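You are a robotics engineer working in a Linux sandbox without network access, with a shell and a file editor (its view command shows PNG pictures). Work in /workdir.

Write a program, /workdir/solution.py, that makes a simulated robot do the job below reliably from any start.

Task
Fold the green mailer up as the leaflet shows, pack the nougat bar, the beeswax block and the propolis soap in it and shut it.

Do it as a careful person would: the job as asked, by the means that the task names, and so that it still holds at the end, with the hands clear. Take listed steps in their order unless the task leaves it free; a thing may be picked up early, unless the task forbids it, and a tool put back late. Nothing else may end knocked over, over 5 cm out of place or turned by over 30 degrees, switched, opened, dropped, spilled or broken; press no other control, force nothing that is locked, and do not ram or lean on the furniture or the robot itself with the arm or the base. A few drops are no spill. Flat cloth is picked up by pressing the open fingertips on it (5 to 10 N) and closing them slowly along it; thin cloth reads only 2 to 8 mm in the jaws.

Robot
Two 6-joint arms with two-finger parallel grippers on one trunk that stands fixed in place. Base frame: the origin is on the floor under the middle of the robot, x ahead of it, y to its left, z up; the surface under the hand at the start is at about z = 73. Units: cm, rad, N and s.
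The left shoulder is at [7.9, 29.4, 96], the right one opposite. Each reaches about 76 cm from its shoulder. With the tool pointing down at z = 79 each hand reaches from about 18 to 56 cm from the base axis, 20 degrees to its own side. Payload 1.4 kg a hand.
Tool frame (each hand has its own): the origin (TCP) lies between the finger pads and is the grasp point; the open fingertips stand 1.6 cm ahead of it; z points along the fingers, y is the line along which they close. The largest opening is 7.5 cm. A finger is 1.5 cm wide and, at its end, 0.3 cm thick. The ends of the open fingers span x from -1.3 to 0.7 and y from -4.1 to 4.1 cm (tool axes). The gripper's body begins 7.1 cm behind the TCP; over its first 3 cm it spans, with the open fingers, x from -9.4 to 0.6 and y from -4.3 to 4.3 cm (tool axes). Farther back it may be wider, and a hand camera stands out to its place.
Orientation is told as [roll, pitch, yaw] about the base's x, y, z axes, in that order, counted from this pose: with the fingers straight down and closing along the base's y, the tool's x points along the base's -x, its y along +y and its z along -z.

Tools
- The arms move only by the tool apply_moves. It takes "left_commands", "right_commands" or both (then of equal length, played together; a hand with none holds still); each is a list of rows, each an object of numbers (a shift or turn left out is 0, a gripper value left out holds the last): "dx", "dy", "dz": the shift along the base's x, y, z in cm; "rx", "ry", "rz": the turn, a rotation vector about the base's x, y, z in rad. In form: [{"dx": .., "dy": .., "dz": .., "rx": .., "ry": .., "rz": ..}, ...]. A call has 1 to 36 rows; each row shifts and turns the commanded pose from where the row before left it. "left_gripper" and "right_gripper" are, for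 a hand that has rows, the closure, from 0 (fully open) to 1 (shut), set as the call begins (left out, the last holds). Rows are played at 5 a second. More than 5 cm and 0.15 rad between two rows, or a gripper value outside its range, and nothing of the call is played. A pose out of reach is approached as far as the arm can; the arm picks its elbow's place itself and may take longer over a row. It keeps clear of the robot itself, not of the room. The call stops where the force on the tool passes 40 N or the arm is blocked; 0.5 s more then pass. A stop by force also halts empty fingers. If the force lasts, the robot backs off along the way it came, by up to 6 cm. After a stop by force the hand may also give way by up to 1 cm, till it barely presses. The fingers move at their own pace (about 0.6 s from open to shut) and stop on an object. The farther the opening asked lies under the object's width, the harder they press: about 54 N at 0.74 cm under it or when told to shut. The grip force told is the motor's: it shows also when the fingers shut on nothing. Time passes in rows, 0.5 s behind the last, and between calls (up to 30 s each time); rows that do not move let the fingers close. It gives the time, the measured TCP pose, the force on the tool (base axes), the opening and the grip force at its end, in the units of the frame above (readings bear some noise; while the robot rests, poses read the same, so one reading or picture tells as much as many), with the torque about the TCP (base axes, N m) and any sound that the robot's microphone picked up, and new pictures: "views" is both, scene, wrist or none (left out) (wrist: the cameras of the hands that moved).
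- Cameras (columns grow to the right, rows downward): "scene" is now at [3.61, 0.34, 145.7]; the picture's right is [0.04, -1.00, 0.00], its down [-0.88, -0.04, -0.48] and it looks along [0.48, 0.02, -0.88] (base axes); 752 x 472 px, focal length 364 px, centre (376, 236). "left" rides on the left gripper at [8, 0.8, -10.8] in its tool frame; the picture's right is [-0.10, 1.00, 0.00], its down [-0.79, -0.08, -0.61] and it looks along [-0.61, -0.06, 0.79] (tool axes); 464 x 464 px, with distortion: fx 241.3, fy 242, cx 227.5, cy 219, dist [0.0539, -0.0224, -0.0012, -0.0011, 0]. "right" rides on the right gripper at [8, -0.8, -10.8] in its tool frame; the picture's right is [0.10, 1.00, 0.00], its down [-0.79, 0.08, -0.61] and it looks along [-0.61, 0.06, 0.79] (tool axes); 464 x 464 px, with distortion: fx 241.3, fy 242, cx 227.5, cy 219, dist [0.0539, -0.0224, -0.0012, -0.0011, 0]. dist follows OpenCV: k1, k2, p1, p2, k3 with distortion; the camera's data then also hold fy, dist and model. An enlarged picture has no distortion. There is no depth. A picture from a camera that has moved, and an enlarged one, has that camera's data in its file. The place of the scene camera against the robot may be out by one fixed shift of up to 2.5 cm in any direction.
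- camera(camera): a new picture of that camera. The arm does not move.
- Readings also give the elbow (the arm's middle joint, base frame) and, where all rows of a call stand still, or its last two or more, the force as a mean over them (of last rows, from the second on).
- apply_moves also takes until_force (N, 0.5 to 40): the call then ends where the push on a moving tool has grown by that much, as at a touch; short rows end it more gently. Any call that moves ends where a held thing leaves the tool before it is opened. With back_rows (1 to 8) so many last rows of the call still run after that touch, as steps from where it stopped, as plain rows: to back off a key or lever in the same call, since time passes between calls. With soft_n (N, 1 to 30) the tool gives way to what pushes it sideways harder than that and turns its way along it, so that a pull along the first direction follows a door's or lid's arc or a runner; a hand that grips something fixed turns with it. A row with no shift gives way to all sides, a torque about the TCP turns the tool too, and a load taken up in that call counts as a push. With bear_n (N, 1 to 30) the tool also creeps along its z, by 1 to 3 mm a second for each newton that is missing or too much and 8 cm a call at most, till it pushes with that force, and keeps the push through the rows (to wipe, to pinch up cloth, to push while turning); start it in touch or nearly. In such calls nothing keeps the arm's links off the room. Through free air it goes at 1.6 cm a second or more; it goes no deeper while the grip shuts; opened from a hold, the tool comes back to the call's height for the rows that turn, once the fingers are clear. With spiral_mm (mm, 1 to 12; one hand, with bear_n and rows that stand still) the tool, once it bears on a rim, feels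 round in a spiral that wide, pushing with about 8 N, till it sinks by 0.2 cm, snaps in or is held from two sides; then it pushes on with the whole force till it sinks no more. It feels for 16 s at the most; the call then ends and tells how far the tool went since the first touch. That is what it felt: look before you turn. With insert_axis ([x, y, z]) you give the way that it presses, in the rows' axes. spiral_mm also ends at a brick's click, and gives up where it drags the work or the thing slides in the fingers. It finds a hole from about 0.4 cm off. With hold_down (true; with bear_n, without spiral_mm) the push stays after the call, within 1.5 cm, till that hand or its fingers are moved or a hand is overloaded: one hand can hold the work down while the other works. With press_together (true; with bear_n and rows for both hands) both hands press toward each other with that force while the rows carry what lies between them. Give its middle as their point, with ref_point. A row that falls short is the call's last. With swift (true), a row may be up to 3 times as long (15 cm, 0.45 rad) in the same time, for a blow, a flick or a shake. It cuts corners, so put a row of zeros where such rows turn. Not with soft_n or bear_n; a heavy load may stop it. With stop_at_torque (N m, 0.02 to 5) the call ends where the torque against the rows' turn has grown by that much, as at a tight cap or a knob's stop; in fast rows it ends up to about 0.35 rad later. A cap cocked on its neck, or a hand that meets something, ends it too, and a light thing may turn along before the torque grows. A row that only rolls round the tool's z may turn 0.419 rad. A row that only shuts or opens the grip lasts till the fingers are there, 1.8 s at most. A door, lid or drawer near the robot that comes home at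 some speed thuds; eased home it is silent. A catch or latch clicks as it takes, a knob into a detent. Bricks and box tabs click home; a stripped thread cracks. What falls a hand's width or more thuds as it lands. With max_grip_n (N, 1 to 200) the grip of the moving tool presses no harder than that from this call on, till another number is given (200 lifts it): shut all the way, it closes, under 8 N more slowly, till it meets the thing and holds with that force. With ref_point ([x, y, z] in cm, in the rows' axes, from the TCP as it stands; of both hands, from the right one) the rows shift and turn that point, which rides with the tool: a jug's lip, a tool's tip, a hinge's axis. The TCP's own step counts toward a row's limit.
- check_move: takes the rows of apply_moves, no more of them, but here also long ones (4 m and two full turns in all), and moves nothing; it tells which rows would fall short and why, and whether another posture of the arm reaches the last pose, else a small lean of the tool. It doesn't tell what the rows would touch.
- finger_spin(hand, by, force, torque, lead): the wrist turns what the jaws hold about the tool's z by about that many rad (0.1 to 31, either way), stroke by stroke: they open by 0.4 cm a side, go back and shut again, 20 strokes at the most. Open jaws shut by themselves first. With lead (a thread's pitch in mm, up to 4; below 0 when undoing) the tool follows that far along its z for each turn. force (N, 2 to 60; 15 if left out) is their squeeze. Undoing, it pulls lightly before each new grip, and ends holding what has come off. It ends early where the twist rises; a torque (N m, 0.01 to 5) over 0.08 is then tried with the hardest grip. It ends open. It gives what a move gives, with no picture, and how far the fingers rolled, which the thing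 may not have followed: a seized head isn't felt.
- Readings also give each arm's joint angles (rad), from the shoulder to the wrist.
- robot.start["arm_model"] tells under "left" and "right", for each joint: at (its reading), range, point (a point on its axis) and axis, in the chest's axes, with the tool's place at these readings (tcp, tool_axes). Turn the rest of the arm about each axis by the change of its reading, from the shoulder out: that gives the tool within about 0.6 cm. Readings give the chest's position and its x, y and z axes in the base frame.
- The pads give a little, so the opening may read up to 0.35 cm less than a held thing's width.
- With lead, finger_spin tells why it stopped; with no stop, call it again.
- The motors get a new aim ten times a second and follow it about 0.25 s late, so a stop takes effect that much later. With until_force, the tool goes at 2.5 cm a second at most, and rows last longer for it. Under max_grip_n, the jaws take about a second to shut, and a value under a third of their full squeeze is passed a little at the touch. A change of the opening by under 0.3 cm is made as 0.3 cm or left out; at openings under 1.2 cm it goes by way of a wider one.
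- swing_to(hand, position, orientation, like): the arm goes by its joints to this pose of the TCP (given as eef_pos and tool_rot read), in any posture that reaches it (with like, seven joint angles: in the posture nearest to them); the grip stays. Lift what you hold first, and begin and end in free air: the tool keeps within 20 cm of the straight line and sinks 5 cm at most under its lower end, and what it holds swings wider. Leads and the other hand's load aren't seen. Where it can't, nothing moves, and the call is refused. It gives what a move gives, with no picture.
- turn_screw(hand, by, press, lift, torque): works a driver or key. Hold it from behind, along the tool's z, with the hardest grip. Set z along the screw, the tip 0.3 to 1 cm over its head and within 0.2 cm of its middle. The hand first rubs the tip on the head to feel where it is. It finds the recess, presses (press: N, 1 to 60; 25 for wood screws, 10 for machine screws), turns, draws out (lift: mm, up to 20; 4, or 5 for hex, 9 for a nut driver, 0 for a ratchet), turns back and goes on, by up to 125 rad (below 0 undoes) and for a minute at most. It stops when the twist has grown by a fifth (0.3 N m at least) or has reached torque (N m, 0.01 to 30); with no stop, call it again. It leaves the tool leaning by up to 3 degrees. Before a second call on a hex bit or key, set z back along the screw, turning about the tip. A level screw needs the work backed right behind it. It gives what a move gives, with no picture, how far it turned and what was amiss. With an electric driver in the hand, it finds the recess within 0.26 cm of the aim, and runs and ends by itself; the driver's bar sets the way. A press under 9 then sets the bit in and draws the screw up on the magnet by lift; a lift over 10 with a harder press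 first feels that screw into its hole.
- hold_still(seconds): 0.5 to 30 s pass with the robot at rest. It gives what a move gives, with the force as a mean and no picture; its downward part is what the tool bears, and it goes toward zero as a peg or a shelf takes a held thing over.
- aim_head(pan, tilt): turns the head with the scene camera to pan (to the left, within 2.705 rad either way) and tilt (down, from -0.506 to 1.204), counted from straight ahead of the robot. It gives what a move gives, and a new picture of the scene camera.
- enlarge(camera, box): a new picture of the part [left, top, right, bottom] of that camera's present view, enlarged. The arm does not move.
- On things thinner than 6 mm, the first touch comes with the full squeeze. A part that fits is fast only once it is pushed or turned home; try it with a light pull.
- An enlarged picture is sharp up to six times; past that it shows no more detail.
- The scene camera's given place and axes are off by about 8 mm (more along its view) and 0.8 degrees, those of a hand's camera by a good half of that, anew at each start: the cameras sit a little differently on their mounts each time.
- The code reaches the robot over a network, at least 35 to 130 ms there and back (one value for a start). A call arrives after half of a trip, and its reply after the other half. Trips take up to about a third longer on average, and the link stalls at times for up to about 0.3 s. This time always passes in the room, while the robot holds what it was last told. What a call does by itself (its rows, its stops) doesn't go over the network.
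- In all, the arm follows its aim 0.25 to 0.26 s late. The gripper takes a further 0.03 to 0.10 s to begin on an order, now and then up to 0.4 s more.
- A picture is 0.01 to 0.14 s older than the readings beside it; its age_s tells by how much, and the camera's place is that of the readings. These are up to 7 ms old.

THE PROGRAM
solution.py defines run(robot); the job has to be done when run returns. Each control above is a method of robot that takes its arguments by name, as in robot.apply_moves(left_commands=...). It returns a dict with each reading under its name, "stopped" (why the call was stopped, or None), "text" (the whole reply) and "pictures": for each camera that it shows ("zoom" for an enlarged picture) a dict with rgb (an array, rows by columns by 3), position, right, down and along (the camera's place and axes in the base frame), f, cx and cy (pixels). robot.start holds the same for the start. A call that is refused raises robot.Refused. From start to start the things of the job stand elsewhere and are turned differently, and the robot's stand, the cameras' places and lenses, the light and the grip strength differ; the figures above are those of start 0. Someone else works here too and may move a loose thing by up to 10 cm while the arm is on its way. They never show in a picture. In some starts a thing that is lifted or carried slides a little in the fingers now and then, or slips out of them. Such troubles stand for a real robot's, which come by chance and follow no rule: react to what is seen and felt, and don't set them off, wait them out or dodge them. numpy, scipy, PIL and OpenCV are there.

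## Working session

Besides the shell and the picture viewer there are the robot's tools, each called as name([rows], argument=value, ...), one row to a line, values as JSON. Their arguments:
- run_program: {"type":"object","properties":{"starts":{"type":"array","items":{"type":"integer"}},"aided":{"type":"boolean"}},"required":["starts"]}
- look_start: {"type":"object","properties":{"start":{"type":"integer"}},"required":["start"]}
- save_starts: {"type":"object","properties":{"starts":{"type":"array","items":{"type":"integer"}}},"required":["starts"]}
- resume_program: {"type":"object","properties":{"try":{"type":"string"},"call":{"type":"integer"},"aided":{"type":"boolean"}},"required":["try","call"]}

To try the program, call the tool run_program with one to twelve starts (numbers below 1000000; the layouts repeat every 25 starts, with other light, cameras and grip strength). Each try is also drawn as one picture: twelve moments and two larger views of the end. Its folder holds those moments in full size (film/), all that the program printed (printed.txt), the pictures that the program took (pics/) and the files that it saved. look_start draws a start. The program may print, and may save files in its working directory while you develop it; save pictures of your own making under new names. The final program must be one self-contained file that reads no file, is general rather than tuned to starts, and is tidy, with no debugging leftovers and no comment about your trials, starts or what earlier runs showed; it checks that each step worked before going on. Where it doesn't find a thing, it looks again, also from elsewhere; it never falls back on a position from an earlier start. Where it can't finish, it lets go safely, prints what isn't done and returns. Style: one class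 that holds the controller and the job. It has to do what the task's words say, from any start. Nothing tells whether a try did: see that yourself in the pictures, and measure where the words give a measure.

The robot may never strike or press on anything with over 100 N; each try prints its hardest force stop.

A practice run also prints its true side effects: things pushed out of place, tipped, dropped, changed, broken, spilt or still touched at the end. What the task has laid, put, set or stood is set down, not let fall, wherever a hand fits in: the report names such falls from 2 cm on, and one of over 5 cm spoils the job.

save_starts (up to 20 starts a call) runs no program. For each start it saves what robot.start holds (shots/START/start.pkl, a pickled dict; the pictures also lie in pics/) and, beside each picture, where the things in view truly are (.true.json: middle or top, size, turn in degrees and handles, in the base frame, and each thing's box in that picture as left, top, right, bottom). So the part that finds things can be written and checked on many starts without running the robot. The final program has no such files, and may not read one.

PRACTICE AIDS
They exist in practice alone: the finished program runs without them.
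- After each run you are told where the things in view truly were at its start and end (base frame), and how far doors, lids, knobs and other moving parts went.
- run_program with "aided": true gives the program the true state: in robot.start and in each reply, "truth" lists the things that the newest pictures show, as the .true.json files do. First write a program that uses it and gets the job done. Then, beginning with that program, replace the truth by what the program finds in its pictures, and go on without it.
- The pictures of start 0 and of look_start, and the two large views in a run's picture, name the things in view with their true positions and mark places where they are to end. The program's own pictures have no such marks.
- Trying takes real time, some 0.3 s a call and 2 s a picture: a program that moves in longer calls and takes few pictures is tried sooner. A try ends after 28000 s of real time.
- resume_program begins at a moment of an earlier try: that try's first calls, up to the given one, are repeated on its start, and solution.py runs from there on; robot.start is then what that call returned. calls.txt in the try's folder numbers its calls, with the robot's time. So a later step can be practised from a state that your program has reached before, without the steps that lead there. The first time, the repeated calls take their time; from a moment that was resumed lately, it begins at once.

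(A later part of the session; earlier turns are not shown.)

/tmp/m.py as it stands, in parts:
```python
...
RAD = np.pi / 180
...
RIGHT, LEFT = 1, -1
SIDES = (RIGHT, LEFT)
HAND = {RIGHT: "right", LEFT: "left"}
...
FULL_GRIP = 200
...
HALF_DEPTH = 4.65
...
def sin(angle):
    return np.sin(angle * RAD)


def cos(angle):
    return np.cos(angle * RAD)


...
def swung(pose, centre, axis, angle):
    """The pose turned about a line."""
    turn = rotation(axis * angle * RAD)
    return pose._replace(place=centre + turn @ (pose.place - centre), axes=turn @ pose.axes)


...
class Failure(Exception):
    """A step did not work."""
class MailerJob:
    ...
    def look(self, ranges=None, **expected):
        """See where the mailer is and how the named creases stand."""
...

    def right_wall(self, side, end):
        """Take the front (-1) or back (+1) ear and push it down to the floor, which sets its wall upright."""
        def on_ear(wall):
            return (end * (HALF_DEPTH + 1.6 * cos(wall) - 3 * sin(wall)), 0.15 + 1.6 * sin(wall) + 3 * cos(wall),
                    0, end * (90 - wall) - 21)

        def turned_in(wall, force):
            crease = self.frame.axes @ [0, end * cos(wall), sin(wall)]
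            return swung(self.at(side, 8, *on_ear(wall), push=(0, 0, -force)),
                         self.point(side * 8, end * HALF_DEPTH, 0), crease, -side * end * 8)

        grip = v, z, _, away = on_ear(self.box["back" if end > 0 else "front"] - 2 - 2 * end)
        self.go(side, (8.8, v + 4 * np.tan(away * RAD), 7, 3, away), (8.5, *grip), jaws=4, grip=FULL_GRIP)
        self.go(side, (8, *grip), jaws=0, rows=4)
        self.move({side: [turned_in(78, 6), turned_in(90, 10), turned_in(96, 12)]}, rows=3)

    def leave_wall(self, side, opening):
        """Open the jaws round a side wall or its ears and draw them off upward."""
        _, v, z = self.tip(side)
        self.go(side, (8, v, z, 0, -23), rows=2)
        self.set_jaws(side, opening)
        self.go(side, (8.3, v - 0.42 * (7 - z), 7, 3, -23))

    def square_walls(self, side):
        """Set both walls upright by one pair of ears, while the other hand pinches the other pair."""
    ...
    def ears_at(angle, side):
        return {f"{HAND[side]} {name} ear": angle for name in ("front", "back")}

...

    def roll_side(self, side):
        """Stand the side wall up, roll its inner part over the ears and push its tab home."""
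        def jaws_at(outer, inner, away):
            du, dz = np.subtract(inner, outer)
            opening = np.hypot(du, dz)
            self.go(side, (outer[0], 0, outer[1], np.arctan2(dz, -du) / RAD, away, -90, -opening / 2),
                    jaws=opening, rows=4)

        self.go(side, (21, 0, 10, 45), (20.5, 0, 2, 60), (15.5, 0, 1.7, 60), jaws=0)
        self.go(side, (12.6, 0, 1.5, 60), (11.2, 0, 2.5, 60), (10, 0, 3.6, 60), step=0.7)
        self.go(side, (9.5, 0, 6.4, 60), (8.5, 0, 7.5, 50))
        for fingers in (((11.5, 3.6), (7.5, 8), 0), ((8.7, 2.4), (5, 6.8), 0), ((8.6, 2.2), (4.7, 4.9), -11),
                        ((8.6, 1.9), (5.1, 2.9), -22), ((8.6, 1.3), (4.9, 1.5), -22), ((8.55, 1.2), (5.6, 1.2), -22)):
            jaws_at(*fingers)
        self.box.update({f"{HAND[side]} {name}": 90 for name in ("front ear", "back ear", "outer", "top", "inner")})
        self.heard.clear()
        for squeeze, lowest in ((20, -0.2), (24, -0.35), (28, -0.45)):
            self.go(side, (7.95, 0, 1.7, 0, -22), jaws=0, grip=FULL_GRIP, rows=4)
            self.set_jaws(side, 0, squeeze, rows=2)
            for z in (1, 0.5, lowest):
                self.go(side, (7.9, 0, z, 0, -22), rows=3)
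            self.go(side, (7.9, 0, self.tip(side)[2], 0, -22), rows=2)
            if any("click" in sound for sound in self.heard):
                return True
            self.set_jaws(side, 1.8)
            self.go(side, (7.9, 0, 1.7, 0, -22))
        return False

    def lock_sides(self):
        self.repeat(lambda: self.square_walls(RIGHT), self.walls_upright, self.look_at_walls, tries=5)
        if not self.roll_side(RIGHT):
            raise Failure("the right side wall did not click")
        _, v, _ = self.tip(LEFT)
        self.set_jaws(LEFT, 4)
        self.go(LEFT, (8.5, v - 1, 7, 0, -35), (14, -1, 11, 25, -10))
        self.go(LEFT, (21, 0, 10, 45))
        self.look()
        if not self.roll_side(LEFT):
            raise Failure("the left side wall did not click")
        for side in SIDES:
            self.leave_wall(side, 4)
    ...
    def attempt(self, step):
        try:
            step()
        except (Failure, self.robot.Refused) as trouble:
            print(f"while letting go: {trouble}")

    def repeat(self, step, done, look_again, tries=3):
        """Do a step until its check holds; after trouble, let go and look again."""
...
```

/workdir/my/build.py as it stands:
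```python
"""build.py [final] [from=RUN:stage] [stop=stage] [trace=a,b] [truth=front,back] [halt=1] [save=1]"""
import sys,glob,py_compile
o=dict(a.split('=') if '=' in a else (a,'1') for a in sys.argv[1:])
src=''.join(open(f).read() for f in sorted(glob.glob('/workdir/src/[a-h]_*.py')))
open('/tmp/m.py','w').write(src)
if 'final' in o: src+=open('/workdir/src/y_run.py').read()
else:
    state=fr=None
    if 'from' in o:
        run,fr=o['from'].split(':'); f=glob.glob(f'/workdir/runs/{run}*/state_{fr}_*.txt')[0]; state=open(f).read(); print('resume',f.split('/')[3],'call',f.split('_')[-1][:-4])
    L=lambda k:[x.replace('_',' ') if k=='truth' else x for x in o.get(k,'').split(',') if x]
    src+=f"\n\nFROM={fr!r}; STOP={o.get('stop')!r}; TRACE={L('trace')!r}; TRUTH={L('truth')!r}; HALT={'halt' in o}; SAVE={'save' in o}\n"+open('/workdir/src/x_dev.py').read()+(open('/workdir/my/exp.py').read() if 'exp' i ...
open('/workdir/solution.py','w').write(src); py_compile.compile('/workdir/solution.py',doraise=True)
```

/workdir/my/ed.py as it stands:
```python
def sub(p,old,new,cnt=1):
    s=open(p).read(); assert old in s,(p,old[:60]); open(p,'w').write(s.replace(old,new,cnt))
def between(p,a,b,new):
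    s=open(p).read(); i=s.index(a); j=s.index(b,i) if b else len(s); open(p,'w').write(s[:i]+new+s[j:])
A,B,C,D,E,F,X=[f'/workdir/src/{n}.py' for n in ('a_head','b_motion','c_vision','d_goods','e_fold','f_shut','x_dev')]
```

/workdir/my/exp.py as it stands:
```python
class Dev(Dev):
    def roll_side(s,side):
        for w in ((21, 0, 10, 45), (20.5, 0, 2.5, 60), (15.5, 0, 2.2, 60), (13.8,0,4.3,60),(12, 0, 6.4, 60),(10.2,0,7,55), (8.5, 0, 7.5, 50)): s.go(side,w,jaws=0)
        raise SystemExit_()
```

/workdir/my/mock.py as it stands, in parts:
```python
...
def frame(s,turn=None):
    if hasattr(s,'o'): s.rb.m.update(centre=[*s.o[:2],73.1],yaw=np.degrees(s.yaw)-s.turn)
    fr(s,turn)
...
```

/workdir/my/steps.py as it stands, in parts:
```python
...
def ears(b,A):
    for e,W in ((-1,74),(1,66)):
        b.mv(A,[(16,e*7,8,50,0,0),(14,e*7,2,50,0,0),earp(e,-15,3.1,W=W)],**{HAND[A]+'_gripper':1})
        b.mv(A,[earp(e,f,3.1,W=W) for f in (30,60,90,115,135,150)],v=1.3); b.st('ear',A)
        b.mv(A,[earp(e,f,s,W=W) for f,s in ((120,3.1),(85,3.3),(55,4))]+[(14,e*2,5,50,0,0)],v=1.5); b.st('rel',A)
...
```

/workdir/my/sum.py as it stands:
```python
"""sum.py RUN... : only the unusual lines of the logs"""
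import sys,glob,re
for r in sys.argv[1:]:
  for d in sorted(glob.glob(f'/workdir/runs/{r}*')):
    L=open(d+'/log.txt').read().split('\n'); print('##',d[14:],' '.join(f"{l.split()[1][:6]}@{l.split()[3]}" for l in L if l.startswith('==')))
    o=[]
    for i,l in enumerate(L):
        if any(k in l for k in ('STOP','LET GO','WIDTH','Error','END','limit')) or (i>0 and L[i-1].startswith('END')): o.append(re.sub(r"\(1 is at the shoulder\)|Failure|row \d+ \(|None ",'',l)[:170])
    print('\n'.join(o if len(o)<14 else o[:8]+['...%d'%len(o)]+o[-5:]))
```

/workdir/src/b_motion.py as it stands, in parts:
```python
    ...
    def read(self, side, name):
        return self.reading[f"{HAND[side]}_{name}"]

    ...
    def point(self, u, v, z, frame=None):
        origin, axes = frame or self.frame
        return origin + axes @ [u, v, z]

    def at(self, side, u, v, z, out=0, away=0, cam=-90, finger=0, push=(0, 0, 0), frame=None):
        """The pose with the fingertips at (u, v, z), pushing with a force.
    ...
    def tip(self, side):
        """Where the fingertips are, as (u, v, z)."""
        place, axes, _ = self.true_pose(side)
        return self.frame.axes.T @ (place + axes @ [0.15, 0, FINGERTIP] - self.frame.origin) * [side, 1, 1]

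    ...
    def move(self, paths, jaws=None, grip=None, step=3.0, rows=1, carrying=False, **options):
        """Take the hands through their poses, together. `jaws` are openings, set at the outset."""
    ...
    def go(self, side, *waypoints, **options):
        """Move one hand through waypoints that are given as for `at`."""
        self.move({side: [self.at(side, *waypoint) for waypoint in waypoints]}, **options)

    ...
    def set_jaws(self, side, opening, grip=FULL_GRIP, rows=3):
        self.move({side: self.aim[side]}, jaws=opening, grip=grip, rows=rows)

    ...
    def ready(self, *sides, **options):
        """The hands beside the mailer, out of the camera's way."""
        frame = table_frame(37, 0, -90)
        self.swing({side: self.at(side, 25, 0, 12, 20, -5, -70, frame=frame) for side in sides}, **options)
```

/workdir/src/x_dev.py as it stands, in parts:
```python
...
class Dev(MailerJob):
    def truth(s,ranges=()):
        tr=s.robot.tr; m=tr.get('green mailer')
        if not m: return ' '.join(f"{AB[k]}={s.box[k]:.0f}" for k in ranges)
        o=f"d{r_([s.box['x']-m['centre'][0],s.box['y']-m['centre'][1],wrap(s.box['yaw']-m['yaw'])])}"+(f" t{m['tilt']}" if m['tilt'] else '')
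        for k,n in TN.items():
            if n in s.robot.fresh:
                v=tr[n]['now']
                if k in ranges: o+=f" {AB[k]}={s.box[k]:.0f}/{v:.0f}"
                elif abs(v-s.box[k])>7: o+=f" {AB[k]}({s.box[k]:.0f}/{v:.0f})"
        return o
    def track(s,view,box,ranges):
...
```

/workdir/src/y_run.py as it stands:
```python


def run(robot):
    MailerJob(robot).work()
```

```bash
cd /workdir
cat > /tmp/e.py <<'EOF'
exec(open('my/ed.py').read())
between(E,"    def right_wall(self, side, end):","    def leave_wall(",'''    def right_wall(self, side, end):
        """Take the front (-1) or back (+1) ear and push it down to the floor, which sets its wall upright."""
        seen = self.box["back" if end > 0 else "front"]
        lean = min(end * (90 - seen) - 21, 12)

        def on_ear(wall):
            return (end * (HALF_DEPTH + 1.6 * cos(wall) - 3 * sin(wall)), 0.15 + 1.6 * sin(wall) + 3 * cos(wall),
                    0, lean - end * (wall - seen))

        def turned_in(wall, force):
            crease = self.frame.axes @ [0, end * cos(wall), sin(wall)]
            return swung(self.at(side, 8, *on_ear(wall), push=(0, 0, -force)),
                         self.point(side * 8, end * HALF_DEPTH, 0), crease, -side * end * 8)

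        v, *_ = grip = on_ear(seen)
        self.go(side, (8.8, v + 4 * np.tan(lean * RAD), 7, 3, lean), (8.5, *grip), jaws=4, grip=FULL_GRIP)
        self.go(side, (8, *grip), jaws=0, rows=4)
        self.move({side: [turned_in(78, 6), turned_in(89, 10), turned_in(95, 11)]}, rows=3)

''')
between(E,"    def roll_side(self, side):",None,'''    def roll_side(self, side):
        """Stand the side wall up and roll its inner part over the ears."""
        def jaws_at(outer, inner, away):
            du, dz = np.subtract(inner, outer)
            opening = np.hypot(du, dz)
            self.go(side, (outer[0], 0, outer[1], np.arctan2(dz, -du) / RAD, away, -90, -opening / 2),
                    jaws=opening, rows=4)

        self.go(side, (21, 0, 10, 45), (20.5, 0, 1.5, 60), (15.5, 0, 1.4, 60), jaws=0)
        self.go(side, (12.6, 0, 1.4, 60), (11.2, 0, 2.5, 60), (10, 0, 3.6, 60), step=0.7)
        self.go(side, (9.5, 0, 6.4, 60), (8.5, 0, 7.5, 50))
        for fingers in (((11.5, 3.6), (7.5, 8), 0), ((8.7, 2.4), (5, 6.8), 0), ((8.6, 2.2), (4.7, 4.9), -11),
                        ((8.6, 1.9), (5.1, 2.9), -22), ((8.6, 1.3), (4.9, 1.5), -22), ((8.55, 1.2), (5.6, 1.2), -22)):
            jaws_at(*fingers)

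    def push_tab_home(self, side):
        """Pinch the rolled wall and slide the fingers down it, harder each time, till its tab clicks."""
        self.heard.clear()
        for squeeze, lowest in ((21, -0.2), (25, -0.35), (29, -0.45), (33, -0.5)):
            self.go(side, (7.95, 0, 1.7, 0, -22), jaws=0, grip=FULL_GRIP, rows=4)
            if self.read(side, "width") < 0.55:
                return False
            self.set_jaws(side, 0, squeeze, rows=2)
            for z in (1, 0.5, lowest):
                self.attempt(lambda: self.go(side, (7.9, 0, z, 0, -22), rows=3))
                if any("click" in sound for sound in self.heard) and z < 1:
                    break
            self.go(side, (7.9, 0, self.tip(side)[2], 0, -22), rows=2)
            if any("click" in sound for sound in self.heard):
                return True
            self.set_jaws(side, 1.8)
            self.go(side, (7.9, 0, 1.7, 0, -22))
        return False

    def lock_side(self, side):
        for _ in range(3):
            self.roll_side(side)
            if self.push_tab_home(side):
                self.box.update({f"{HAND[side]} {name}": 90 for name in ("outer", "top", "inner")},
                                **self.ears_at(90, side))
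                return
            self.leave_wall(side, 5)
            self.go(side, (13, -1, 12, 25, -10))
        raise Failure(f"the {HAND[side]} side wall did not click")

    def lock_sides(self):
        self.repeat(lambda: self.square_walls(RIGHT), self.walls_upright, self.look_at_walls, tries=5)
        self.lock_side(RIGHT)
        _, v, _ = self.tip(LEFT)
        self.set_jaws(LEFT, 1.6)
        self.go(LEFT, (8.3, v - 2.5, 6.5, 0, -35), (14, -1, 11, 25, -10), (21, 0, 10, 45))
        self.look()
        self.lock_side(LEFT)
        for side in SIDES:
            self.leave_wall(side, 4)
            self.go(side, (14, -1, 11, 25, -10))
        self.ready(*SIDES)
        self.look({"lid": (-45, 20)}, front=90, back=90)
        self.todo.remove("fold the mailer")
''')
sub(F,'''            print(f"while letting go: {trouble}")''','''            print(f"going on: {trouble}")''')
sub(X,'''                elif abs(v-s.box[k])>7: o+=f" {AB[k]}({s.box[k]:.0f}/{v:.0f})"''','''                elif abs(v-s.box[k])>7: o+=f" {AB[k]}({s.box[k]:.0f}/{v:.0f})"
            elif k in ranges: o+=f" {AB[k]}={s.box[k]:.0f}"''')
EOF
python /tmp/e.py && python my/build.py
```

```text
(no output)
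```

run_program(starts=[100,103,105,107,118,124], aided=true)

```text
start 100: the program ran to its end; ended at 538 s after 377 calls; force stops 0; side effects: none; picture: runs/103_start100/film.png
truly, at the start (base frame, cm): green mailer middle [33.2, 1.4, 73.1], turned -114.0 degrees; nougat bar middle [45.2, 22.1, 73.8], turned -7.0 degrees; green mailer inside top [33.6, 1.3, 73.3], turned -114.0 degrees; beeswax block middle [60.1, 24.6, 73.8], turned -47.0 degrees; propolis soap middle [29.1, -28.7, 73.9], turned -76.0 degrees; green mailer left front ear middle [30.9, 13.3, 73.1], turned to -0.0 degrees (shut 90.0, open 0.0); green mailer left outer wall middle [37.5, 11.3, 73.1], turned to -0.0 degrees (shut 90.0, open 0.0); green mailer left wall top middle [38.6, 13.8, 73.1], turned to -0.0 degrees (shut 90.0, open 0.0); green mailer right wall top middle [27.8, -10.9, 73.1], turned to -0.0 degrees (shut 90.0, open 0.0); green mailer right outer wall middle [28.9, -8.4, 73.1], turned to -0.0 degrees (shut 90.0, open 0.0); green mailer left inner wall middle [39.7, 16.2, 73.1], turned to 0.0 degrees (shut 90.0, open 0.0); green mailer front wall middle [26.8, 4.3, 73.1], turned to 0.0 degrees (shut 90.0, open 0.0); green mailer right inner wall middle [26.7, -13.3, 73.1], turned to 0.0 degrees (shut 90.0, open 0.0); green mailer right front ear middle [22.9, -4.9, 73.1], turned to -0.0 degrees (shut 90.0, open 0.0); green mailer right back ear middle [35.5, -10.5, 73.1], turned to 0.0 degrees (shut 90.0, open 0.0); green mailer left back ear middle [43.5, 7.8, 73.1], turned to 0.0 degrees (shut 90.0, open 0.0)
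truly, at the end (base frame, cm): green mailer middle [39.7, -1.0, 73.1], turned -83.0 degrees; nougat bar middle [40.1, 48.2, 73.8], turned -15.0 degrees; green mailer inside top [40.1, -0.9, 73.3], turned -83.0 degrees; beeswax block middle [40.0, 36.2, 73.8], turned -15.0 degrees; propolis soap middle [39.8, -37.0, 73.9], turned -165.0 degrees; green mailer left inner wall middle [37.7, 14.4, 76.3], turned to 1.2 degrees (shut 90.0, open 0.0); green mailer right wall top middle [41.1, -12.1, 77.3], turned to 37.0 degrees (shut 90.0, open 0.0); green mailer left wall top middle [38.0, 12.0, 75.2], turned to 1.2 degrees (shut 90.0, open 0.0); green mailer right inner wall middle [40.8, -10.0, 78.4], turned to 72.4 degrees (shut 90.0, open 0.0); green mailer right outer wall middle [40.9, -10.7, 75.1], turned to 52.1 degrees (shut 90.0, open 0.0); green mailer right front ear middle [37.2, -9.5, 75.9], turned to 84.7 degrees (shut 90.0, open 0.0); green mailer left lid wing middle [47.8, 9.0, 81.1], turned to 0.0 degrees (shut 90.0, open 0.0); green mailer left outer wall middle [38.4, 9.5, 74.1], turned to 22.9 degrees (shut 90.0, open 0.0); green mailer left back ear middle [42.3, 8.1, 75.9], turned to 71.3 degrees (shut 90.0, open 0.0); green mailer left front ear middle [35.0, 7.3, 75.9], turned to 67.0 degrees (shut 90.0, open 0.0); green mailer right back ear middle [44.3, -8.2, 76.0], turned to 95.5 degrees (shut 90.0, open 0.0)
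truly, parts that move: green mailer left front ear turns from 90 (shut) to 0 (open) degrees: -0 at the start, -15.6 to 143.3 on the way, 67 at the end; green mailer left outer wall turns from 90 (shut) to 0 (open) degrees: -0 at the start, -0 to 86.9 on the way, 22.9 at the end; green mailer left wall top turns from 90 (shut) to 0 (open) degrees: -0 at the start, -0 to 8.7 on the way, 1.2 at the end; green mailer right wall top turns from 90 (shut) to 0 (open) degrees: -0 at the start, -0 to 71.1 on the way, 37 at the end; green mailer right outer wall turns from 90 (shut) to 0 (open) degrees: -0 at the start, -0 to 90.6 on the way, 52.1 at the end; green mailer left inner wall turns from 90 (shut) to 0 (open) degrees: 0 at the start, 0 to 7.5 on the way, 1.2 at the end; green mailer front wall turns from 90 (shut) to 0 (open) degrees: 0 at the start, 0 to 142.7 on the way, 71.4 at the end; green mailer right inner wall turns from 90 (shut) to 0 (open) degrees: 0 at the start, 0 to 122.6 on the way, 72.4 at the end
trying again: the mailer has moved
trying again: the mailer has moved
stopped: the right side wall did not click; not done: fold the mailer, pack the nougat bar, pack the beeswax block, pack the propolis soap, shut the mailer

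start 103: the program ran to its end; ended at 547 s after 376 calls; force stops 0; side effects: none; picture: runs/103_start103/film.png
truly, at the start (base frame, cm): green mailer middle [38.0, -0.6, 73.1], turned -79.0 degrees; nougat bar middle [59.1, 16.4, 73.8], turned 119.0 degrees; green mailer inside top [38.3, -0.6, 73.3], turned -79.0 degrees; beeswax block middle [46.9, 19.9, 73.8], turned -128.0 degrees; propolis soap middle [57.5, -19.3, 73.9], turned 123.0 degrees; green mailer left inner wall middle [34.8, 15.2, 73.1], turned to 0.0 degrees (shut 90.0, open 0.0); green mailer left wall top middle [35.3, 12.6, 73.1], turned to -0.0 degrees (shut 90.0, open 0.0); green mailer left outer wall middle [35.8, 9.9, 73.1], turned to -0.0 degrees (shut 90.0, open 0.0); green mailer left back ear middle [42.8, 10.5, 73.1], turned to 0.0 degrees (shut 90.0, open 0.0); green mailer left front ear middle [29.2, 7.8, 73.1], turned to -0.0 degrees (shut 90.0, open 0.0); green mailer left lid wing middle [49.9, 10.8, 73.1], turned to 0.0 degrees (shut 90.0, open 0.0); green mailer front wall middle [31.1, -2.0, 73.1], turned to 0.0 degrees (shut 90.0, open 0.0); green mailer right front ear middle [33.1, -11.8, 73.1], turned to -0.0 degrees (shut 90.0, open 0.0); green mailer back wall middle [44.9, 0.8, 73.1], turned to -0.0 degrees (shut 90.0, open 0.0); green mailer right outer wall middle [40.1, -11.2, 73.1], turned to -0.0 degrees (shut 90.0, open 0.0); green mailer lid middle [51.6, 2.1, 73.1], turned to -0.0 degrees (shut 90.0, open 0.0)
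truly, at the end (base frame, cm): green mailer middle [39.1, 0.4, 73.1], turned -89.0 degrees; nougat bar middle [40.6, 48.5, 73.8], turned 165.0 degrees; green mailer inside top [39.5, 0.4, 73.3], turned -89.0 degrees; beeswax block middle [40.9, 36.6, 73.8], turned 165.0 degrees; propolis soap middle [40.4, -36.8, 73.9], turned -165.0 degrees; green mailer left inner wall middle [38.8, 15.8, 76.6], turned to 1.3 degrees (shut 90.0, open 0.0); green mailer left wall top middle [38.8, 13.4, 75.3], turned to 1.2 degrees (shut 90.0, open 0.0); green mailer right inner wall middle [39.3, -12.2, 77.0], turned to 61.2 degrees (shut 90.0, open 0.0); green mailer right wall top middle [39.4, -12.8, 74.6], turned to 35.6 degrees (shut 90.0, open 0.0); green mailer left outer wall middle [38.9, 11.0, 74.2], turned to 25.1 degrees (shut 90.0, open 0.0); green mailer left lid wing middle [48.4, 9.5, 81.0], turned to 0.1 degrees (shut 90.0, open 0.0); green mailer left front ear middle [35.3, 8.9, 75.9], turned to 74.2 degrees (shut 90.0, open 0.0); green mailer left back ear middle [42.7, 9.1, 76.0], turned to 72.2 degrees (shut 90.0, open 0.0); green mailer right outer wall middle [39.3, -10.2, 73.7], turned to 13.9 degrees (shut 90.0, open 0.0); green mailer right front ear middle [35.7, -8.2, 75.9], turned to 73.1 degrees (shut 90.0, open 0.0); green mailer right back ear middle [43.1, -8.1, 76.0], turned to 70.4 degrees (shut 90.0, open 0.0)
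truly, parts that move: green mailer left inner wall turns from 90 (shut) to 0 (open) degrees: 0 at the start, 0 to 7.5 on the way, 1.3 at the end; green mailer left wall top turns from 90 (shut) to 0 (open) degrees: -0 at the start, -0 to 8.7 on the way, 1.2 at the end; green mailer left outer wall turns from 90 (shut) to 0 (open) degrees: -0 at the start, -0 to 85.3 on the way, 25.1 at the end; green mailer left back ear turns from 90 (shut) to 0 (open) degrees: 0 at the start, -4.8 to 143.6 on the way, 72.2 at the end; green mailer left front ear turns from 90 (shut) to 0 (open) degrees: -0 at the start, -12.2 to 146.3 on the way, 74.2 at the end; green mailer left lid wing turns from 90 (shut) to 0 (open) degrees: 0 at the start, -0.1 to 0.1 on the way, 0.1 at the end; green mailer front wall turns from 90 (shut) to 0 (open) degrees: 0 at the start, 0 to 141.2 on the way, 71.4 at the end; green mailer right front ear turns from 90 (shut) to 0 (open) degrees: -0 at the start, -12.2 to 145.1 on the way, 73.1 at the end
trying again: the mailer has moved
stopped: the right side wall did not click; not done: fold the mailer, pack the nougat bar, pack the beeswax block, pack the propolis soap, shut the mailer

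start 105: the program ran to its end; ended at 630 s after 447 calls; force stops 0; side effects: none; picture: runs/103_start105/film.png
truly, at the start (base frame, cm): green mailer middle [28.6, 1.9, 73.1], turned -35.0 degrees; nougat bar middle [24.1, 32.1, 73.8], turned 110.0 degrees; green mailer inside top [28.8, 2.2, 73.3], turned -35.0 degrees; beeswax block middle [38.4, 32.1, 73.8], turned 17.0 degrees; propolis soap middle [19.1, -16.4, 73.9], turned 0.0 degrees; green mailer front wall middle [24.5, -3.8, 73.1], turned to 0.0 degrees (shut 90.0, open 0.0); green mailer right front ear middle [32.7, -9.5, 73.1], turned to -0.0 degrees (shut 90.0, open 0.0); green mailer back wall middle [32.6, 7.7, 73.1], turned to -0.0 degrees (shut 90.0, open 0.0); green mailer right outer wall middle [37.4, -4.3, 73.1], turned to -0.0 degrees (shut 90.0, open 0.0); green mailer left front ear middle [16.4, 2.0, 73.1], turned to -0.0 degrees (shut 90.0, open 0.0); green mailer left outer wall middle [19.8, 8.1, 73.1], turned to -0.0 degrees (shut 90.0, open 0.0); green mailer right wall top middle [39.6, -5.8, 73.1], turned to -0.0 degrees (shut 90.0, open 0.0); green mailer right back ear middle [40.7, 1.8, 73.1], turned to 0.0 degrees (shut 90.0, open 0.0); green mailer left wall top middle [17.5, 9.7, 73.1], turned to -0.0 degrees (shut 90.0, open 0.0); green mailer left back ear middle [24.4, 13.3, 73.1], turned to 0.0 degrees (shut 90.0, open 0.0); green mailer right inner wall middle [41.8, -7.3, 73.1], turned to 0.0 degrees (shut 90.0, open 0.0)
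truly, at the end (base frame, cm): green mailer middle [39.5, 1.6, 73.1], turned -89.0 degrees; nougat bar middle [40.6, 48.4, 73.8], turned 165.0 degrees; green mailer inside top [39.9, 1.6, 73.3], turned -89.0 degrees; beeswax block middle [40.8, 36.5, 73.8], turned -15.0 degrees; propolis soap middle [40.7, -36.5, 73.9], turned 14.0 degrees; green mailer left inner wall middle [39.3, 16.9, 76.7], turned to 1.1 degrees (shut 90.0, open 0.0); green mailer right inner wall middle [39.7, -13.5, 77.1], turned to 1.2 degrees (shut 90.0, open 0.0); green mailer left wall top middle [39.3, 14.5, 75.4], turned to 1.1 degrees (shut 90.0, open 0.0); green mailer right wall top middle [39.7, -11.2, 75.7], turned to 1.1 degrees (shut 90.0, open 0.0); green mailer left outer wall middle [39.3, 12.1, 74.2], turned to 26.2 degrees (shut 90.0, open 0.0); green mailer left front ear middle [35.8, 10.0, 75.9], turned to 75.3 degrees (shut 90.0, open 0.0); green mailer left lid wing middle [48.8, 10.6, 81.1], turned to 0.2 degrees (shut 90.0, open 0.0); green mailer left back ear middle [43.3, 10.4, 75.9], turned to 65.3 degrees (shut 90.0, open 0.0); green mailer right outer wall middle [39.7, -8.9, 74.4], turned to 30.0 degrees (shut 90.0, open 0.0); green mailer right front ear middle [36.1, -7.0, 75.9], turned to 75.0 degrees (shut 90.0, open 0.0); green mailer right back ear middle [43.6, -7.2, 75.9], turned to 65.0 degrees (shut 90.0, open 0.0)
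truly, parts that move: green mailer front wall turns from 90 (shut) to 0 (open) degrees: 0 at the start, -0.1 to 142.1 on the way, 71.7 at the end; green mailer right front ear turns from 90 (shut) to 0 (open) degrees: -0 at the start, -14.2 to 148.9 on the way, 75 at the end; green mailer back wall turns from 90 (shut) to 0 (open) degrees: -0 at the start, -0 to 137.5 on the way, 65.9 at the end; green mailer right outer wall turns from 90 (shut) to 0 (open) degrees: -0 at the start, -0 to 86.8 on the way, 30 at the end; green mailer left front ear turns from 90 (shut) to 0 (open) degrees: -0 at the start, -14.2 to 149.7 on the way, 75.3 at the end; green mailer left outer wall turns from 90 (shut) to 0 (open) degrees: -0 at the start, -0 to 87 on the way, 26.2 at the end; green mailer right wall top turns from 90 (shut) to 0 (open) degrees: -0 at the start, -0.4 to 8.5 on the way, 1.1 at the end; green mailer right back ear turns from 90 (shut) to 0 (open) degrees: 0 at the start, -8.7 to 130.2 on the way, 65 at the end
trying again: the mailer has moved
trying again: the walls do not stand upright
trying again: the walls do not stand upright
trying again: the walls do not stand upright
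trying again: the walls do not stand upright
trying again: the walls do not stand upright
stopped: a step did not work after several tries; not done: fold the mailer, pack the nougat bar, pack the beeswax block, pack the propolis soap, shut the mailer

start 107: the program ran to its end; ended at 184 s after 156 calls; force stops 1, the hardest at 42 N; side effects: none; picture: runs/103_start107/film.png
truly, at the start (base frame, cm): green mailer middle [55.6, 11.7, 73.1], turned 114.0 degrees; nougat bar middle [50.1, 41.1, 73.8], turned 12.0 degrees; green mailer inside top [55.2, 11.6, 73.3], turned 114.0 degrees; beeswax block middle [39.9, 31.5, 73.8], turned 146.0 degrees; propolis soap middle [44.3, -8.9, 73.9], turned -162.0 degrees; green mailer tuck flap middle [36.8, 3.5, 73.1], turned to -0.0 degrees (shut 90.0, open 0.0); green mailer lid middle [42.8, 6.1, 73.1], turned to -0.0 degrees (shut 90.0, open 0.0); green mailer left lid wing middle [46.3, -2.0, 73.1], turned to 0.0 degrees (shut 90.0, open 0.0); green mailer right lid wing middle [39.2, 14.3, 73.1], turned to 0.0 degrees (shut 90.0, open 0.0); green mailer back wall middle [49.1, 8.9, 73.1], turned to -0.0 degrees (shut 90.0, open 0.0); green mailer right back ear middle [45.3, 18.1, 73.1], turned to 0.0 degrees (shut 90.0, open 0.0); green mailer right inner wall middle [49.1, 26.5, 73.1], turned to 0.0 degrees (shut 90.0, open 0.0); green mailer left back ear middle [53.3, -0.2, 73.1], turned to 0.0 degrees (shut 90.0, open 0.0); green mailer right wall top middle [50.2, 24.1, 73.1], turned to -0.0 degrees (shut 90.0, open 0.0); green mailer right outer wall middle [51.3, 21.6, 73.1], turned to -0.0 degrees (shut 90.0, open 0.0); green mailer left outer wall middle [59.9, 1.9, 73.1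], turned to -0.0 degrees (shut 90.0, open 0.0)
truly, at the end (base frame, cm): green mailer middle [42.1, 0.4, 73.2], turned 176.0 degrees; nougat bar middle [50.1, 41.1, 73.8], turned 12.0 degrees; green mailer inside top [42.1, 0.0, 73.3], turned 176.0 degrees; beeswax block middle [38.6, 37.1, 73.8], turned 166.0 degrees; propolis soap middle [40.0, -36.1, 73.9], turned -164.0 degrees; green mailer tuck flap middle [40.8, -20.0, 73.2], turned to -0.0 degrees (shut 90.0, open 0.0); green mailer lid middle [41.2, -13.5, 73.2], turned to 0.0 degrees (shut 90.0, open 0.0); green mailer right lid wing middle [32.4, -13.0, 73.2], turned to 0.1 degrees (shut 90.0, open 0.0); green mailer left lid wing middle [50.1, -14.1, 73.2], turned to 0.0 degrees (shut 90.0, open 0.0); green mailer right front ear middle [32.6, 8.0, 73.2], turned to -0.0 degrees (shut 90.0, open 0.0); green mailer back wall middle [41.7, -6.6, 73.1], turned to 0.0 degrees (shut 90.0, open 0.0); green mailer front wall middle [42.6, 7.4, 73.2], turned to -0.0 degrees (shut 90.0, open 0.0); green mailer right back ear middle [31.7, -5.8, 73.2], turned to 0.0 degrees (shut 90.0, open 0.0); green mailer left back ear middle [51.6, -7.1, 73.2], turned to 0.0 degrees (shut 90.0, open 0.0); green mailer right outer wall middle [31.4, 1.1, 73.2], turned to 0.0 degrees (shut 90.0, open 0.0); green mailer right wall top middle [28.7, 1.3, 73.2], turned to 0.3 degrees (shut 90.0, open 0.0)
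truly, parts that move: green mailer tuck flap turns from 90 (shut) to 0 (open) degrees: -0 at the start, -0.1 to 0.1 on the way, -0 at the end; green mailer lid turns from 90 (shut) to 0 (open) degrees: -0 at the start, -0 to 0.1 on the way, 0 at the end; green mailer left lid wing turns from 90 (shut) to 0 (open) degrees: 0 at the start, 0 to 0 on the way, 0 at the end; green mailer right lid wing turns from 90 (shut) to 0 (open) degrees: 0 at the start, 0 to 0.1 on the way, 0.1 at the end; green mailer back wall turns from 90 (shut) to 0 (open) degrees: -0 at the start, -0 to 0.1 on the way, 0 at the end; green mailer right back ear turns from 90 (shut) to 0 (open) degrees: 0 at the start, 0 to 0 on the way, 0 at the end; green mailer right inner wall turns from 90 (shut) to 0 (open) degrees: 0 at the start, 0 to 0.1 on the way, 0.1 at the end; green mailer left back ear turns from 90 (shut) to 0 (open) degrees: 0 at the start, 0 to 0 on the way, 0 at the end
trying again: a move was stopped (stopped in row 3 (left hand): the force on the tool passed its limit at 42 N (the readings are from after the stop); the commanded pose is now the measured one)
stopped: a step did not work after several tries; not done: fold the mailer, pack the nougat bar, pack the beeswax block, pack the propolis soap, shut the mailer

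start 118: the program ran to its end; ended at 942 s after 622 calls; force stops 4, the hardest at 53 N; side effects: none; picture: runs/103_start118/film.png
truly, at the start (base frame, cm): green mailer middle [47.8, -5.4, 73.1], turned 9.0 degrees; nougat bar middle [63.6, 17.9, 73.8], turned -167.0 degrees; green mailer inside top [47.7, -5.0, 73.3], turned 9.0 degrees; beeswax block middle [50.0, 23.9, 73.8], turned -156.0 degrees; propolis soap middle [42.7, -33.5, 73.9], turned 118.0 degrees; green mailer left front ear middle [38.9, -13.7, 73.1], turned to -0.0 degrees (shut 90.0, open 0.0); green mailer left wall top middle [34.4, -7.4, 73.1], turned to -0.0 degrees (shut 90.0, open 0.0); green mailer left outer wall middle [37.1, -7.0, 73.1], turned to -0.0 degrees (shut 90.0, open 0.0); green mailer left inner wall middle [31.8, -7.8, 73.1], turned to 0.0 degrees (shut 90.0, open 0.0); green mailer front wall middle [48.8, -12.4, 73.1], turned to 0.0 degrees (shut 90.0, open 0.0); green mailer left back ear middle [36.9, -0.1, 73.1], turned to 0.0 degrees (shut 90.0, open 0.0); green mailer back wall middle [46.7, 1.6, 73.1], turned to -0.0 degrees (shut 90.0, open 0.0); green mailer left lid wing middle [36.9, 7.1, 73.1], turned to 0.0 degrees (shut 90.0, open 0.0); green mailer right front ear middle [58.6, -10.8, 73.1], turned to -0.0 degrees (shut 90.0, open 0.0); green mailer right outer wall middle [58.4, -3.8, 73.1], turned to -0.0 degrees (shut 90.0, open 0.0); green mailer lid middle [45.7, 8.4, 73.1], turned to -0.0 degrees (shut 90.0, open 0.0)
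truly, at the end (base frame, cm): green mailer middle [50.2, -3.4, 73.1], turned -117.0 degrees; nougat bar middle [52.0, -4.3, 74.1], turned 62.0 degrees; green mailer inside top [50.6, -3.5, 73.3], turned -117.0 degrees; beeswax block middle [49.5, 0.4, 74.1], turned 63.0 degrees; propolis soap middle [46.6, -6.0, 74.2], turned -120.0 degrees; green mailer right lid wing middle [49.0, -11.4, 82.3], turned to 72.8 degrees (shut 90.0, open 0.0); green mailer right wall top middle [46.5, -10.5, 78.0], turned to 80.8 degrees (shut 90.0, open 0.0); green mailer right outer wall middle [46.4, -10.8, 75.6], turned to 89.5 degrees (shut 90.0, open 0.0); green mailer right front ear middle [44.1, -9.2, 75.4], turned to 89.4 degrees (shut 90.0, open 0.0); green mailer right inner wall middle [46.7, -10.2, 75.7], turned to 98.3 degrees (shut 90.0, open 0.0); green mailer right back ear middle [48.9, -11.7, 75.4], turned to 89.4 degrees (shut 90.0, open 0.0); green mailer tuck flap middle [52.1, -4.3, 88.0], turned to 50.1 degrees (shut 90.0, open 0.0); green mailer lid middle [54.0, -5.3, 82.4], turned to 6.2 degrees (shut 90.0, open 0.0); green mailer left wall top middle [53.9, 3.8, 78.0], turned to 89.1 degrees (shut 90.0, open 0.0); green mailer front wall middle [46.0, -1.2, 75.5], turned to 89.5 degrees (shut 90.0, open 0.0); green mailer left outer wall middle [54.0, 4.1, 75.6], turned to 89.4 degrees (shut 90.0, open 0.0)
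truly, parts that move: green mailer left front ear turns from 90 (shut) to 0 (open) degrees: -0 at the start, -8.8 to 146.6 on the way, 89.3 at the end; green mailer left wall top turns from 90 (shut) to 0 (open) degrees: -0 at the start, -0 to 99.2 on the way, 89.1 at the end; green mailer left outer wall turns from 90 (shut) to 0 (open) degrees: -0 at the start, -0 to 90.5 on the way, 89.4 at the end; green mailer left inner wall turns from 90 (shut) to 0 (open) degrees: 0 at the start, 0 to 111.8 on the way, 90.1 at the end; green mailer front wall turns from 90 (shut) to 0 (open) degrees: 0 at the start, -0.1 to 139.7 on the way, 89.5 at the end; green mailer left back ear turns from 90 (shut) to 0 (open) degrees: 0 at the start, -4.7 to 130.8 on the way, 89.3 at the end; green mailer back wall turns from 90 (shut) to 0 (open) degrees: -0 at the start, -0 to 137.3 on the way, 89.5 at the end; green mailer left lid wing turns from 90 (shut) to 0 (open) degrees: 0 at the start, -3.5 to 142.3 on the way, 69.2 at the end
trying again: a hand did not get where it should
trying again: the mailer has moved
trying again: a hand did not get where it should
trying again: a move was stopped (stopped in row 7 (left hand): the held thing left the tool; the commanded pose is now the measured one)
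trying again: a move was stopped (stopped in row 2 (right hand): the force on the tool passed its limit at 40 N (the readings are from after the stop); the commanded pose is now the measured one)
trying again: a hand did not get where it should
going on: a hand did not get where it should
trying again: a move was stopped (stopped in row 4 (left hand): the force on the tool passed its limit at 40 N (the readings are from after the stop); the commanded pose is now the measured one)
trying again: a move was stopped (stopped in row 6 (left hand): the force on the tool passed its limit at 53 N (the readings are from after the stop); the commanded pose is now the measured one)
trying again: a hand did not get where it should
stopped: a hand did not get where it should; not done: shut the mailer
going on: a hand did not get where it should

start 124: the program ran to its end; ended at 664 s after 467 calls; force stops 0; side effects: none; picture: runs/103_start124/film.png
truly, at the start (base frame, cm): green mailer middle [33.4, -1.7, 73.1], turned -111.0 degrees; nougat bar middle [32.3, 23.6, 73.8], turned -120.0 degrees; green mailer inside top [33.7, -1.9, 73.3], turned -111.0 degrees; beeswax block middle [20.9, 15.3, 73.8], turned -113.0 degrees; propolis soap middle [30.1, -31.7, 73.9], turned -99.0 degrees; green mailer right outer wall middle [29.5, -11.7, 73.1], turned to -0.0 degrees (shut 90.0, open 0.0); green mailer right wall top middle [28.5, -14.3, 73.1], turned to -0.0 degrees (shut 90.0, open 0.0); green mailer right back ear middle [36.2, -13.5, 73.1], turned to 0.0 degrees (shut 90.0, open 0.0); green mailer right inner wall middle [27.6, -16.8, 73.1], turned to 0.0 degrees (shut 90.0, open 0.0); green mailer right front ear middle [23.3, -8.5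, 73.1], turned to -0.0 degrees (shut 90.0, open 0.0); green mailer back wall middle [39.9, -4.2, 73.1], turned to -0.0 degrees (shut 90.0, open 0.0); green mailer right lid wing middle [43.2, -15.0, 73.1], turned to 0.0 degrees (shut 90.0, open 0.0); green mailer front wall middle [26.8, 0.8, 73.1], turned to 0.0 degrees (shut 90.0, open 0.0); green mailer left front ear middle [30.5, 10.1, 73.1], turned to -0.0 degrees (shut 90.0, open 0.0); green mailer lid middle [46.4, -6.7, 73.1], turned to -0.0 degrees (shut 90.0, open 0.0); green mailer left wall top middle [38.2, 10.9, 73.1], turned to -0.0 degrees (shut 90.0, open 0.0)
truly, at the end (base frame, cm): green mailer middle [39.1, 0.7, 73.1], turned -89.0 degrees; green mailer left wall top middle [39.0, 8.7, 78.0], turned to 86.4 degrees (shut 90.0, open 0.0); green mailer right wall top middle [39.2, -7.4, 78.0], turned to 84.0 degrees (shut 90.0, open 0.0); green mailer left outer wall middle [39.0, 9.0, 75.6], turned to 89.4 degrees (shut 90.0, open 0.0); green mailer left front ear middle [36.3, 8.6, 75.4], turned to 89.3 degrees (shut 90.0, open 0.0); green mailer left inner wall middle [39.0, 8.3, 75.7], turned to 92.8 degrees (shut 90.0, open 0.0); green mailer left lid wing middle [39.1, 7.9, 76.1], turned to 88.6 degrees (shut 90.0, open 0.0); green mailer right outer wall middle [39.2, -7.7, 75.6], turned to 89.4 degrees (shut 90.0, open 0.0); green mailer right front ear middle [36.5, -7.4, 75.4], turned to 89.3 degrees (shut 90.0, open 0.0); green mailer right inner wall middle [39.2, -7.0, 75.7], turned to 95.1 degrees (shut 90.0, open 0.0); green mailer right lid wing middle [39.3, -6.6, 76.1], turned to 88.6 degrees (shut 90.0, open 0.0); green mailer lid middle [39.2, 0.7, 77.8], turned to 91.0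 degrees (shut 90.0, open 0.0); green mailer tuck flap middle [34.7, 0.6, 75.6], turned to 88.4 degrees (shut 90.0, open 0.0); green mailer front wall middle [34.4, 0.6, 75.5], turned to 89.1 degrees (shut 90.0, open 0.0); green mailer back wall middle [43.7, 0.7, 75.6], turned to 91.0 degrees (shut 90.0, open 0.0); leaflet middle [75.1, -10.2, 86.3], turned -93.0 degrees
truly, parts that move: green mailer right outer wall turns from 90 (shut) to 0 (open) degrees: -0 at the start, -0 to 90.5 on the way, 89.4 at the end; green mailer right wall top turns from 90 (shut) to 0 (open) degrees: -0 at the start, -0 to 99.4 on the way, 84 at the end; green mailer right back ear turns from 90 (shut) to 0 (open) degrees: 0 at the start, -4.7 to 138.3 on the way, 89.3 at the end; green mailer right inner wall turns from 90 (shut) to 0 (open) degrees: 0 at the start, 0 to 109.4 on the way, 95.1 at the end; green mailer right front ear turns from 90 (shut) to 0 (open) degrees: -0 at the start, -8.8 to 140.9 on the way, 89.3 at the end; green mailer back wall turns from 90 (shut) to 0 (open) degrees: -0 at the start, -0 to 137.6 on the way, 91 at the end; green mailer right lid wing turns from 90 (shut) to 0 (open) degrees: 0 at the start, -3.2 to 136.7 on the way, 88.6 at the end; green mailer front wall turns from 90 (shut) to 0 (open) degrees: 0 at the start, 0 to 139.6 on the way, 89.1 at the end
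trying again: the mailer has moved
trying again: the mailer has moved
```

```bash
cd /workdir; python my/sum.py 103
```

```text
## 103_start100 survey@0 clear_@25 lay_si@64 recali@117 fold_e@136 face_f@178 fold_e@196 lock_s@257
 LET GO 78 ('the mailer has moved')
 LET GO 99 ('the mailer has moved')
 LET GO 370 ('the right side wall did not click')
END 376 537.8 5
Lfe=67 Lbe=71 Lo=23 Lt=1 Li=1 Lw=0 Rfe=85 Rbe=96 Ro=52 Rt=37 Ri=72
## 103_start103 survey@0 clear_@25 lay_si@64 recali@118 fold_e@137 face_f@185 fold_e@203 lock_s@266
 LET GO 78 ('the mailer has moved')
 LET GO 369 ('the right side wall did not click')
END 375 547.1 5
Lfe=74 Lbe=72 Lo=25 Lt=1 Li=1 Lw=0 Rfe=73 Rbe=70 Ro=14 Rt=36 Ri=61
## 103_start105 survey@0 clear_@25 lay_si@87 recali@119 fold_e@138 face_f@180 fold_e@198 lock_s@259
 LET GO 101 ('the mailer has moved')
 LET GO 288 ('the walls do not stand upright')
 LET GO 324 ('the walls do not stand upright')
 LET GO 360 ('the walls do not stand upright')
 LET GO 397 ('the walls do not stand upright')
 LET GO 433 ('the walls do not stand upright')
 LET GO 440 ('a step did not work after several tries')
END 446 630.2 5
Lfe=75 Lbe=65 Lo=26 Lt=1 Li=1 Lw=0 Rfe=75 Rbe=65 Ro=30 Rt=1 Ri=1
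## 103_start107 survey@0 clear_@25 lay_si@54
  STOP 62 drag_blank:1062 ["row 1: the arm would meet the robot's body; short by 0.6 cm and 0.0 rad)"]
  STOP 63 drag_blank:1062 ["row 1: the arm would meet the robot's body; short by 0.7 cm and 0.017 rad)"]
  STOP 64 lift_off:1087 ["row 2: the arm would meet the robot's body; short by 1.1 cm and 0.0 rad)"]
  STOP 87 drag_blank:1062 stopped in left hand): the force on the tool passed its limit at 42 N (the readings are from after the stop); the commanded pose is now the meas
 LET GO 87 ('a move was stopped (stopped in left hand): the force on the tool passed its limit at 42 N (the readings are from after the stop); the commanded pose is now t
 LET GO 149 ('a step did not work after several tries')
END 155 184.0 5
F=-0 B=0 L=0 T=-0 Lbe=0 Lw=0 Rfe=-0 Rbe=0 Ro=0 Rt=0 Rw=0
## 103_start118 survey@0 clear_@25 lay_si@64 recali@126 fold_e@145 face_f@193 fold_e@211 lock_s@278 pack_g@396 crease@473 shut_l@498
  STOP 72 drag_blank:1062 ["row 1: the arm would meet the robot's body; short by 0.3 cm and 0.0 rad)"]
  STOP 73 drag_blank:1062 ["row 1: the arm would meet the robot's body; short by 0.6 cm and 0.017 rad)"]
  STOP 74 lift_off:1087 ["row 2: the arm would meet the robot's body; short by 1.1 cm and 0.0 rad)"]
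 LET GO 75 ('a hand did not get where it should')
  STOP 79 let_go:1670 ["row 2: the arm would meet the robot's body; short by 0.8 cm and 0.035 rad)"]
 LET GO 86 ('the mailer has moved')
  STOP 299 right_wall:1323 ["row 3: the arm would meet the robot's body; short by 1.0 cm and 0.07 rad)"]
  STOP 300 right_wall:1323 stopped in right hand): the force on the tool passed its limit at 46 N (the readings are from after the stop) (hand on the robot's body); the c
...36
  limit let_go:1670 left 3 0.8
  STOP 619 withdraw:1661 ['row 1: joint 4 at its end ; short by 1.9 cm and 0.0 rad)']
  STOP 620 withdraw:1661 ['row 1: joint 4 at its end ; short by 1.6 cm and 0.017 rad)']
END 621 941.8 1
F=90 L=6 T=50 Lo=89 Lt=89 Rfe=89 Rbe=89 Ro=90 Rt=81 Ri=98 Rw=73
## 103_start124 survey@0 clear_@25 lay_si@78 recali@131 fold_e@150 face_f@192 fold_e@210 lock_s@273 pack_g@345 crease@406 shut_l@431
 LET GO 92 ('the mailer has moved')
 LET GO 113 ('the mailer has moved')
END 466 664.2 0
F=89 B=91 L=91 T=88 Lfe=89 Lo=89 Lt=86 Li=93 Lw=89 Rfe=89 Ro=89 Rt=84 Ri=95 Rw=89
```

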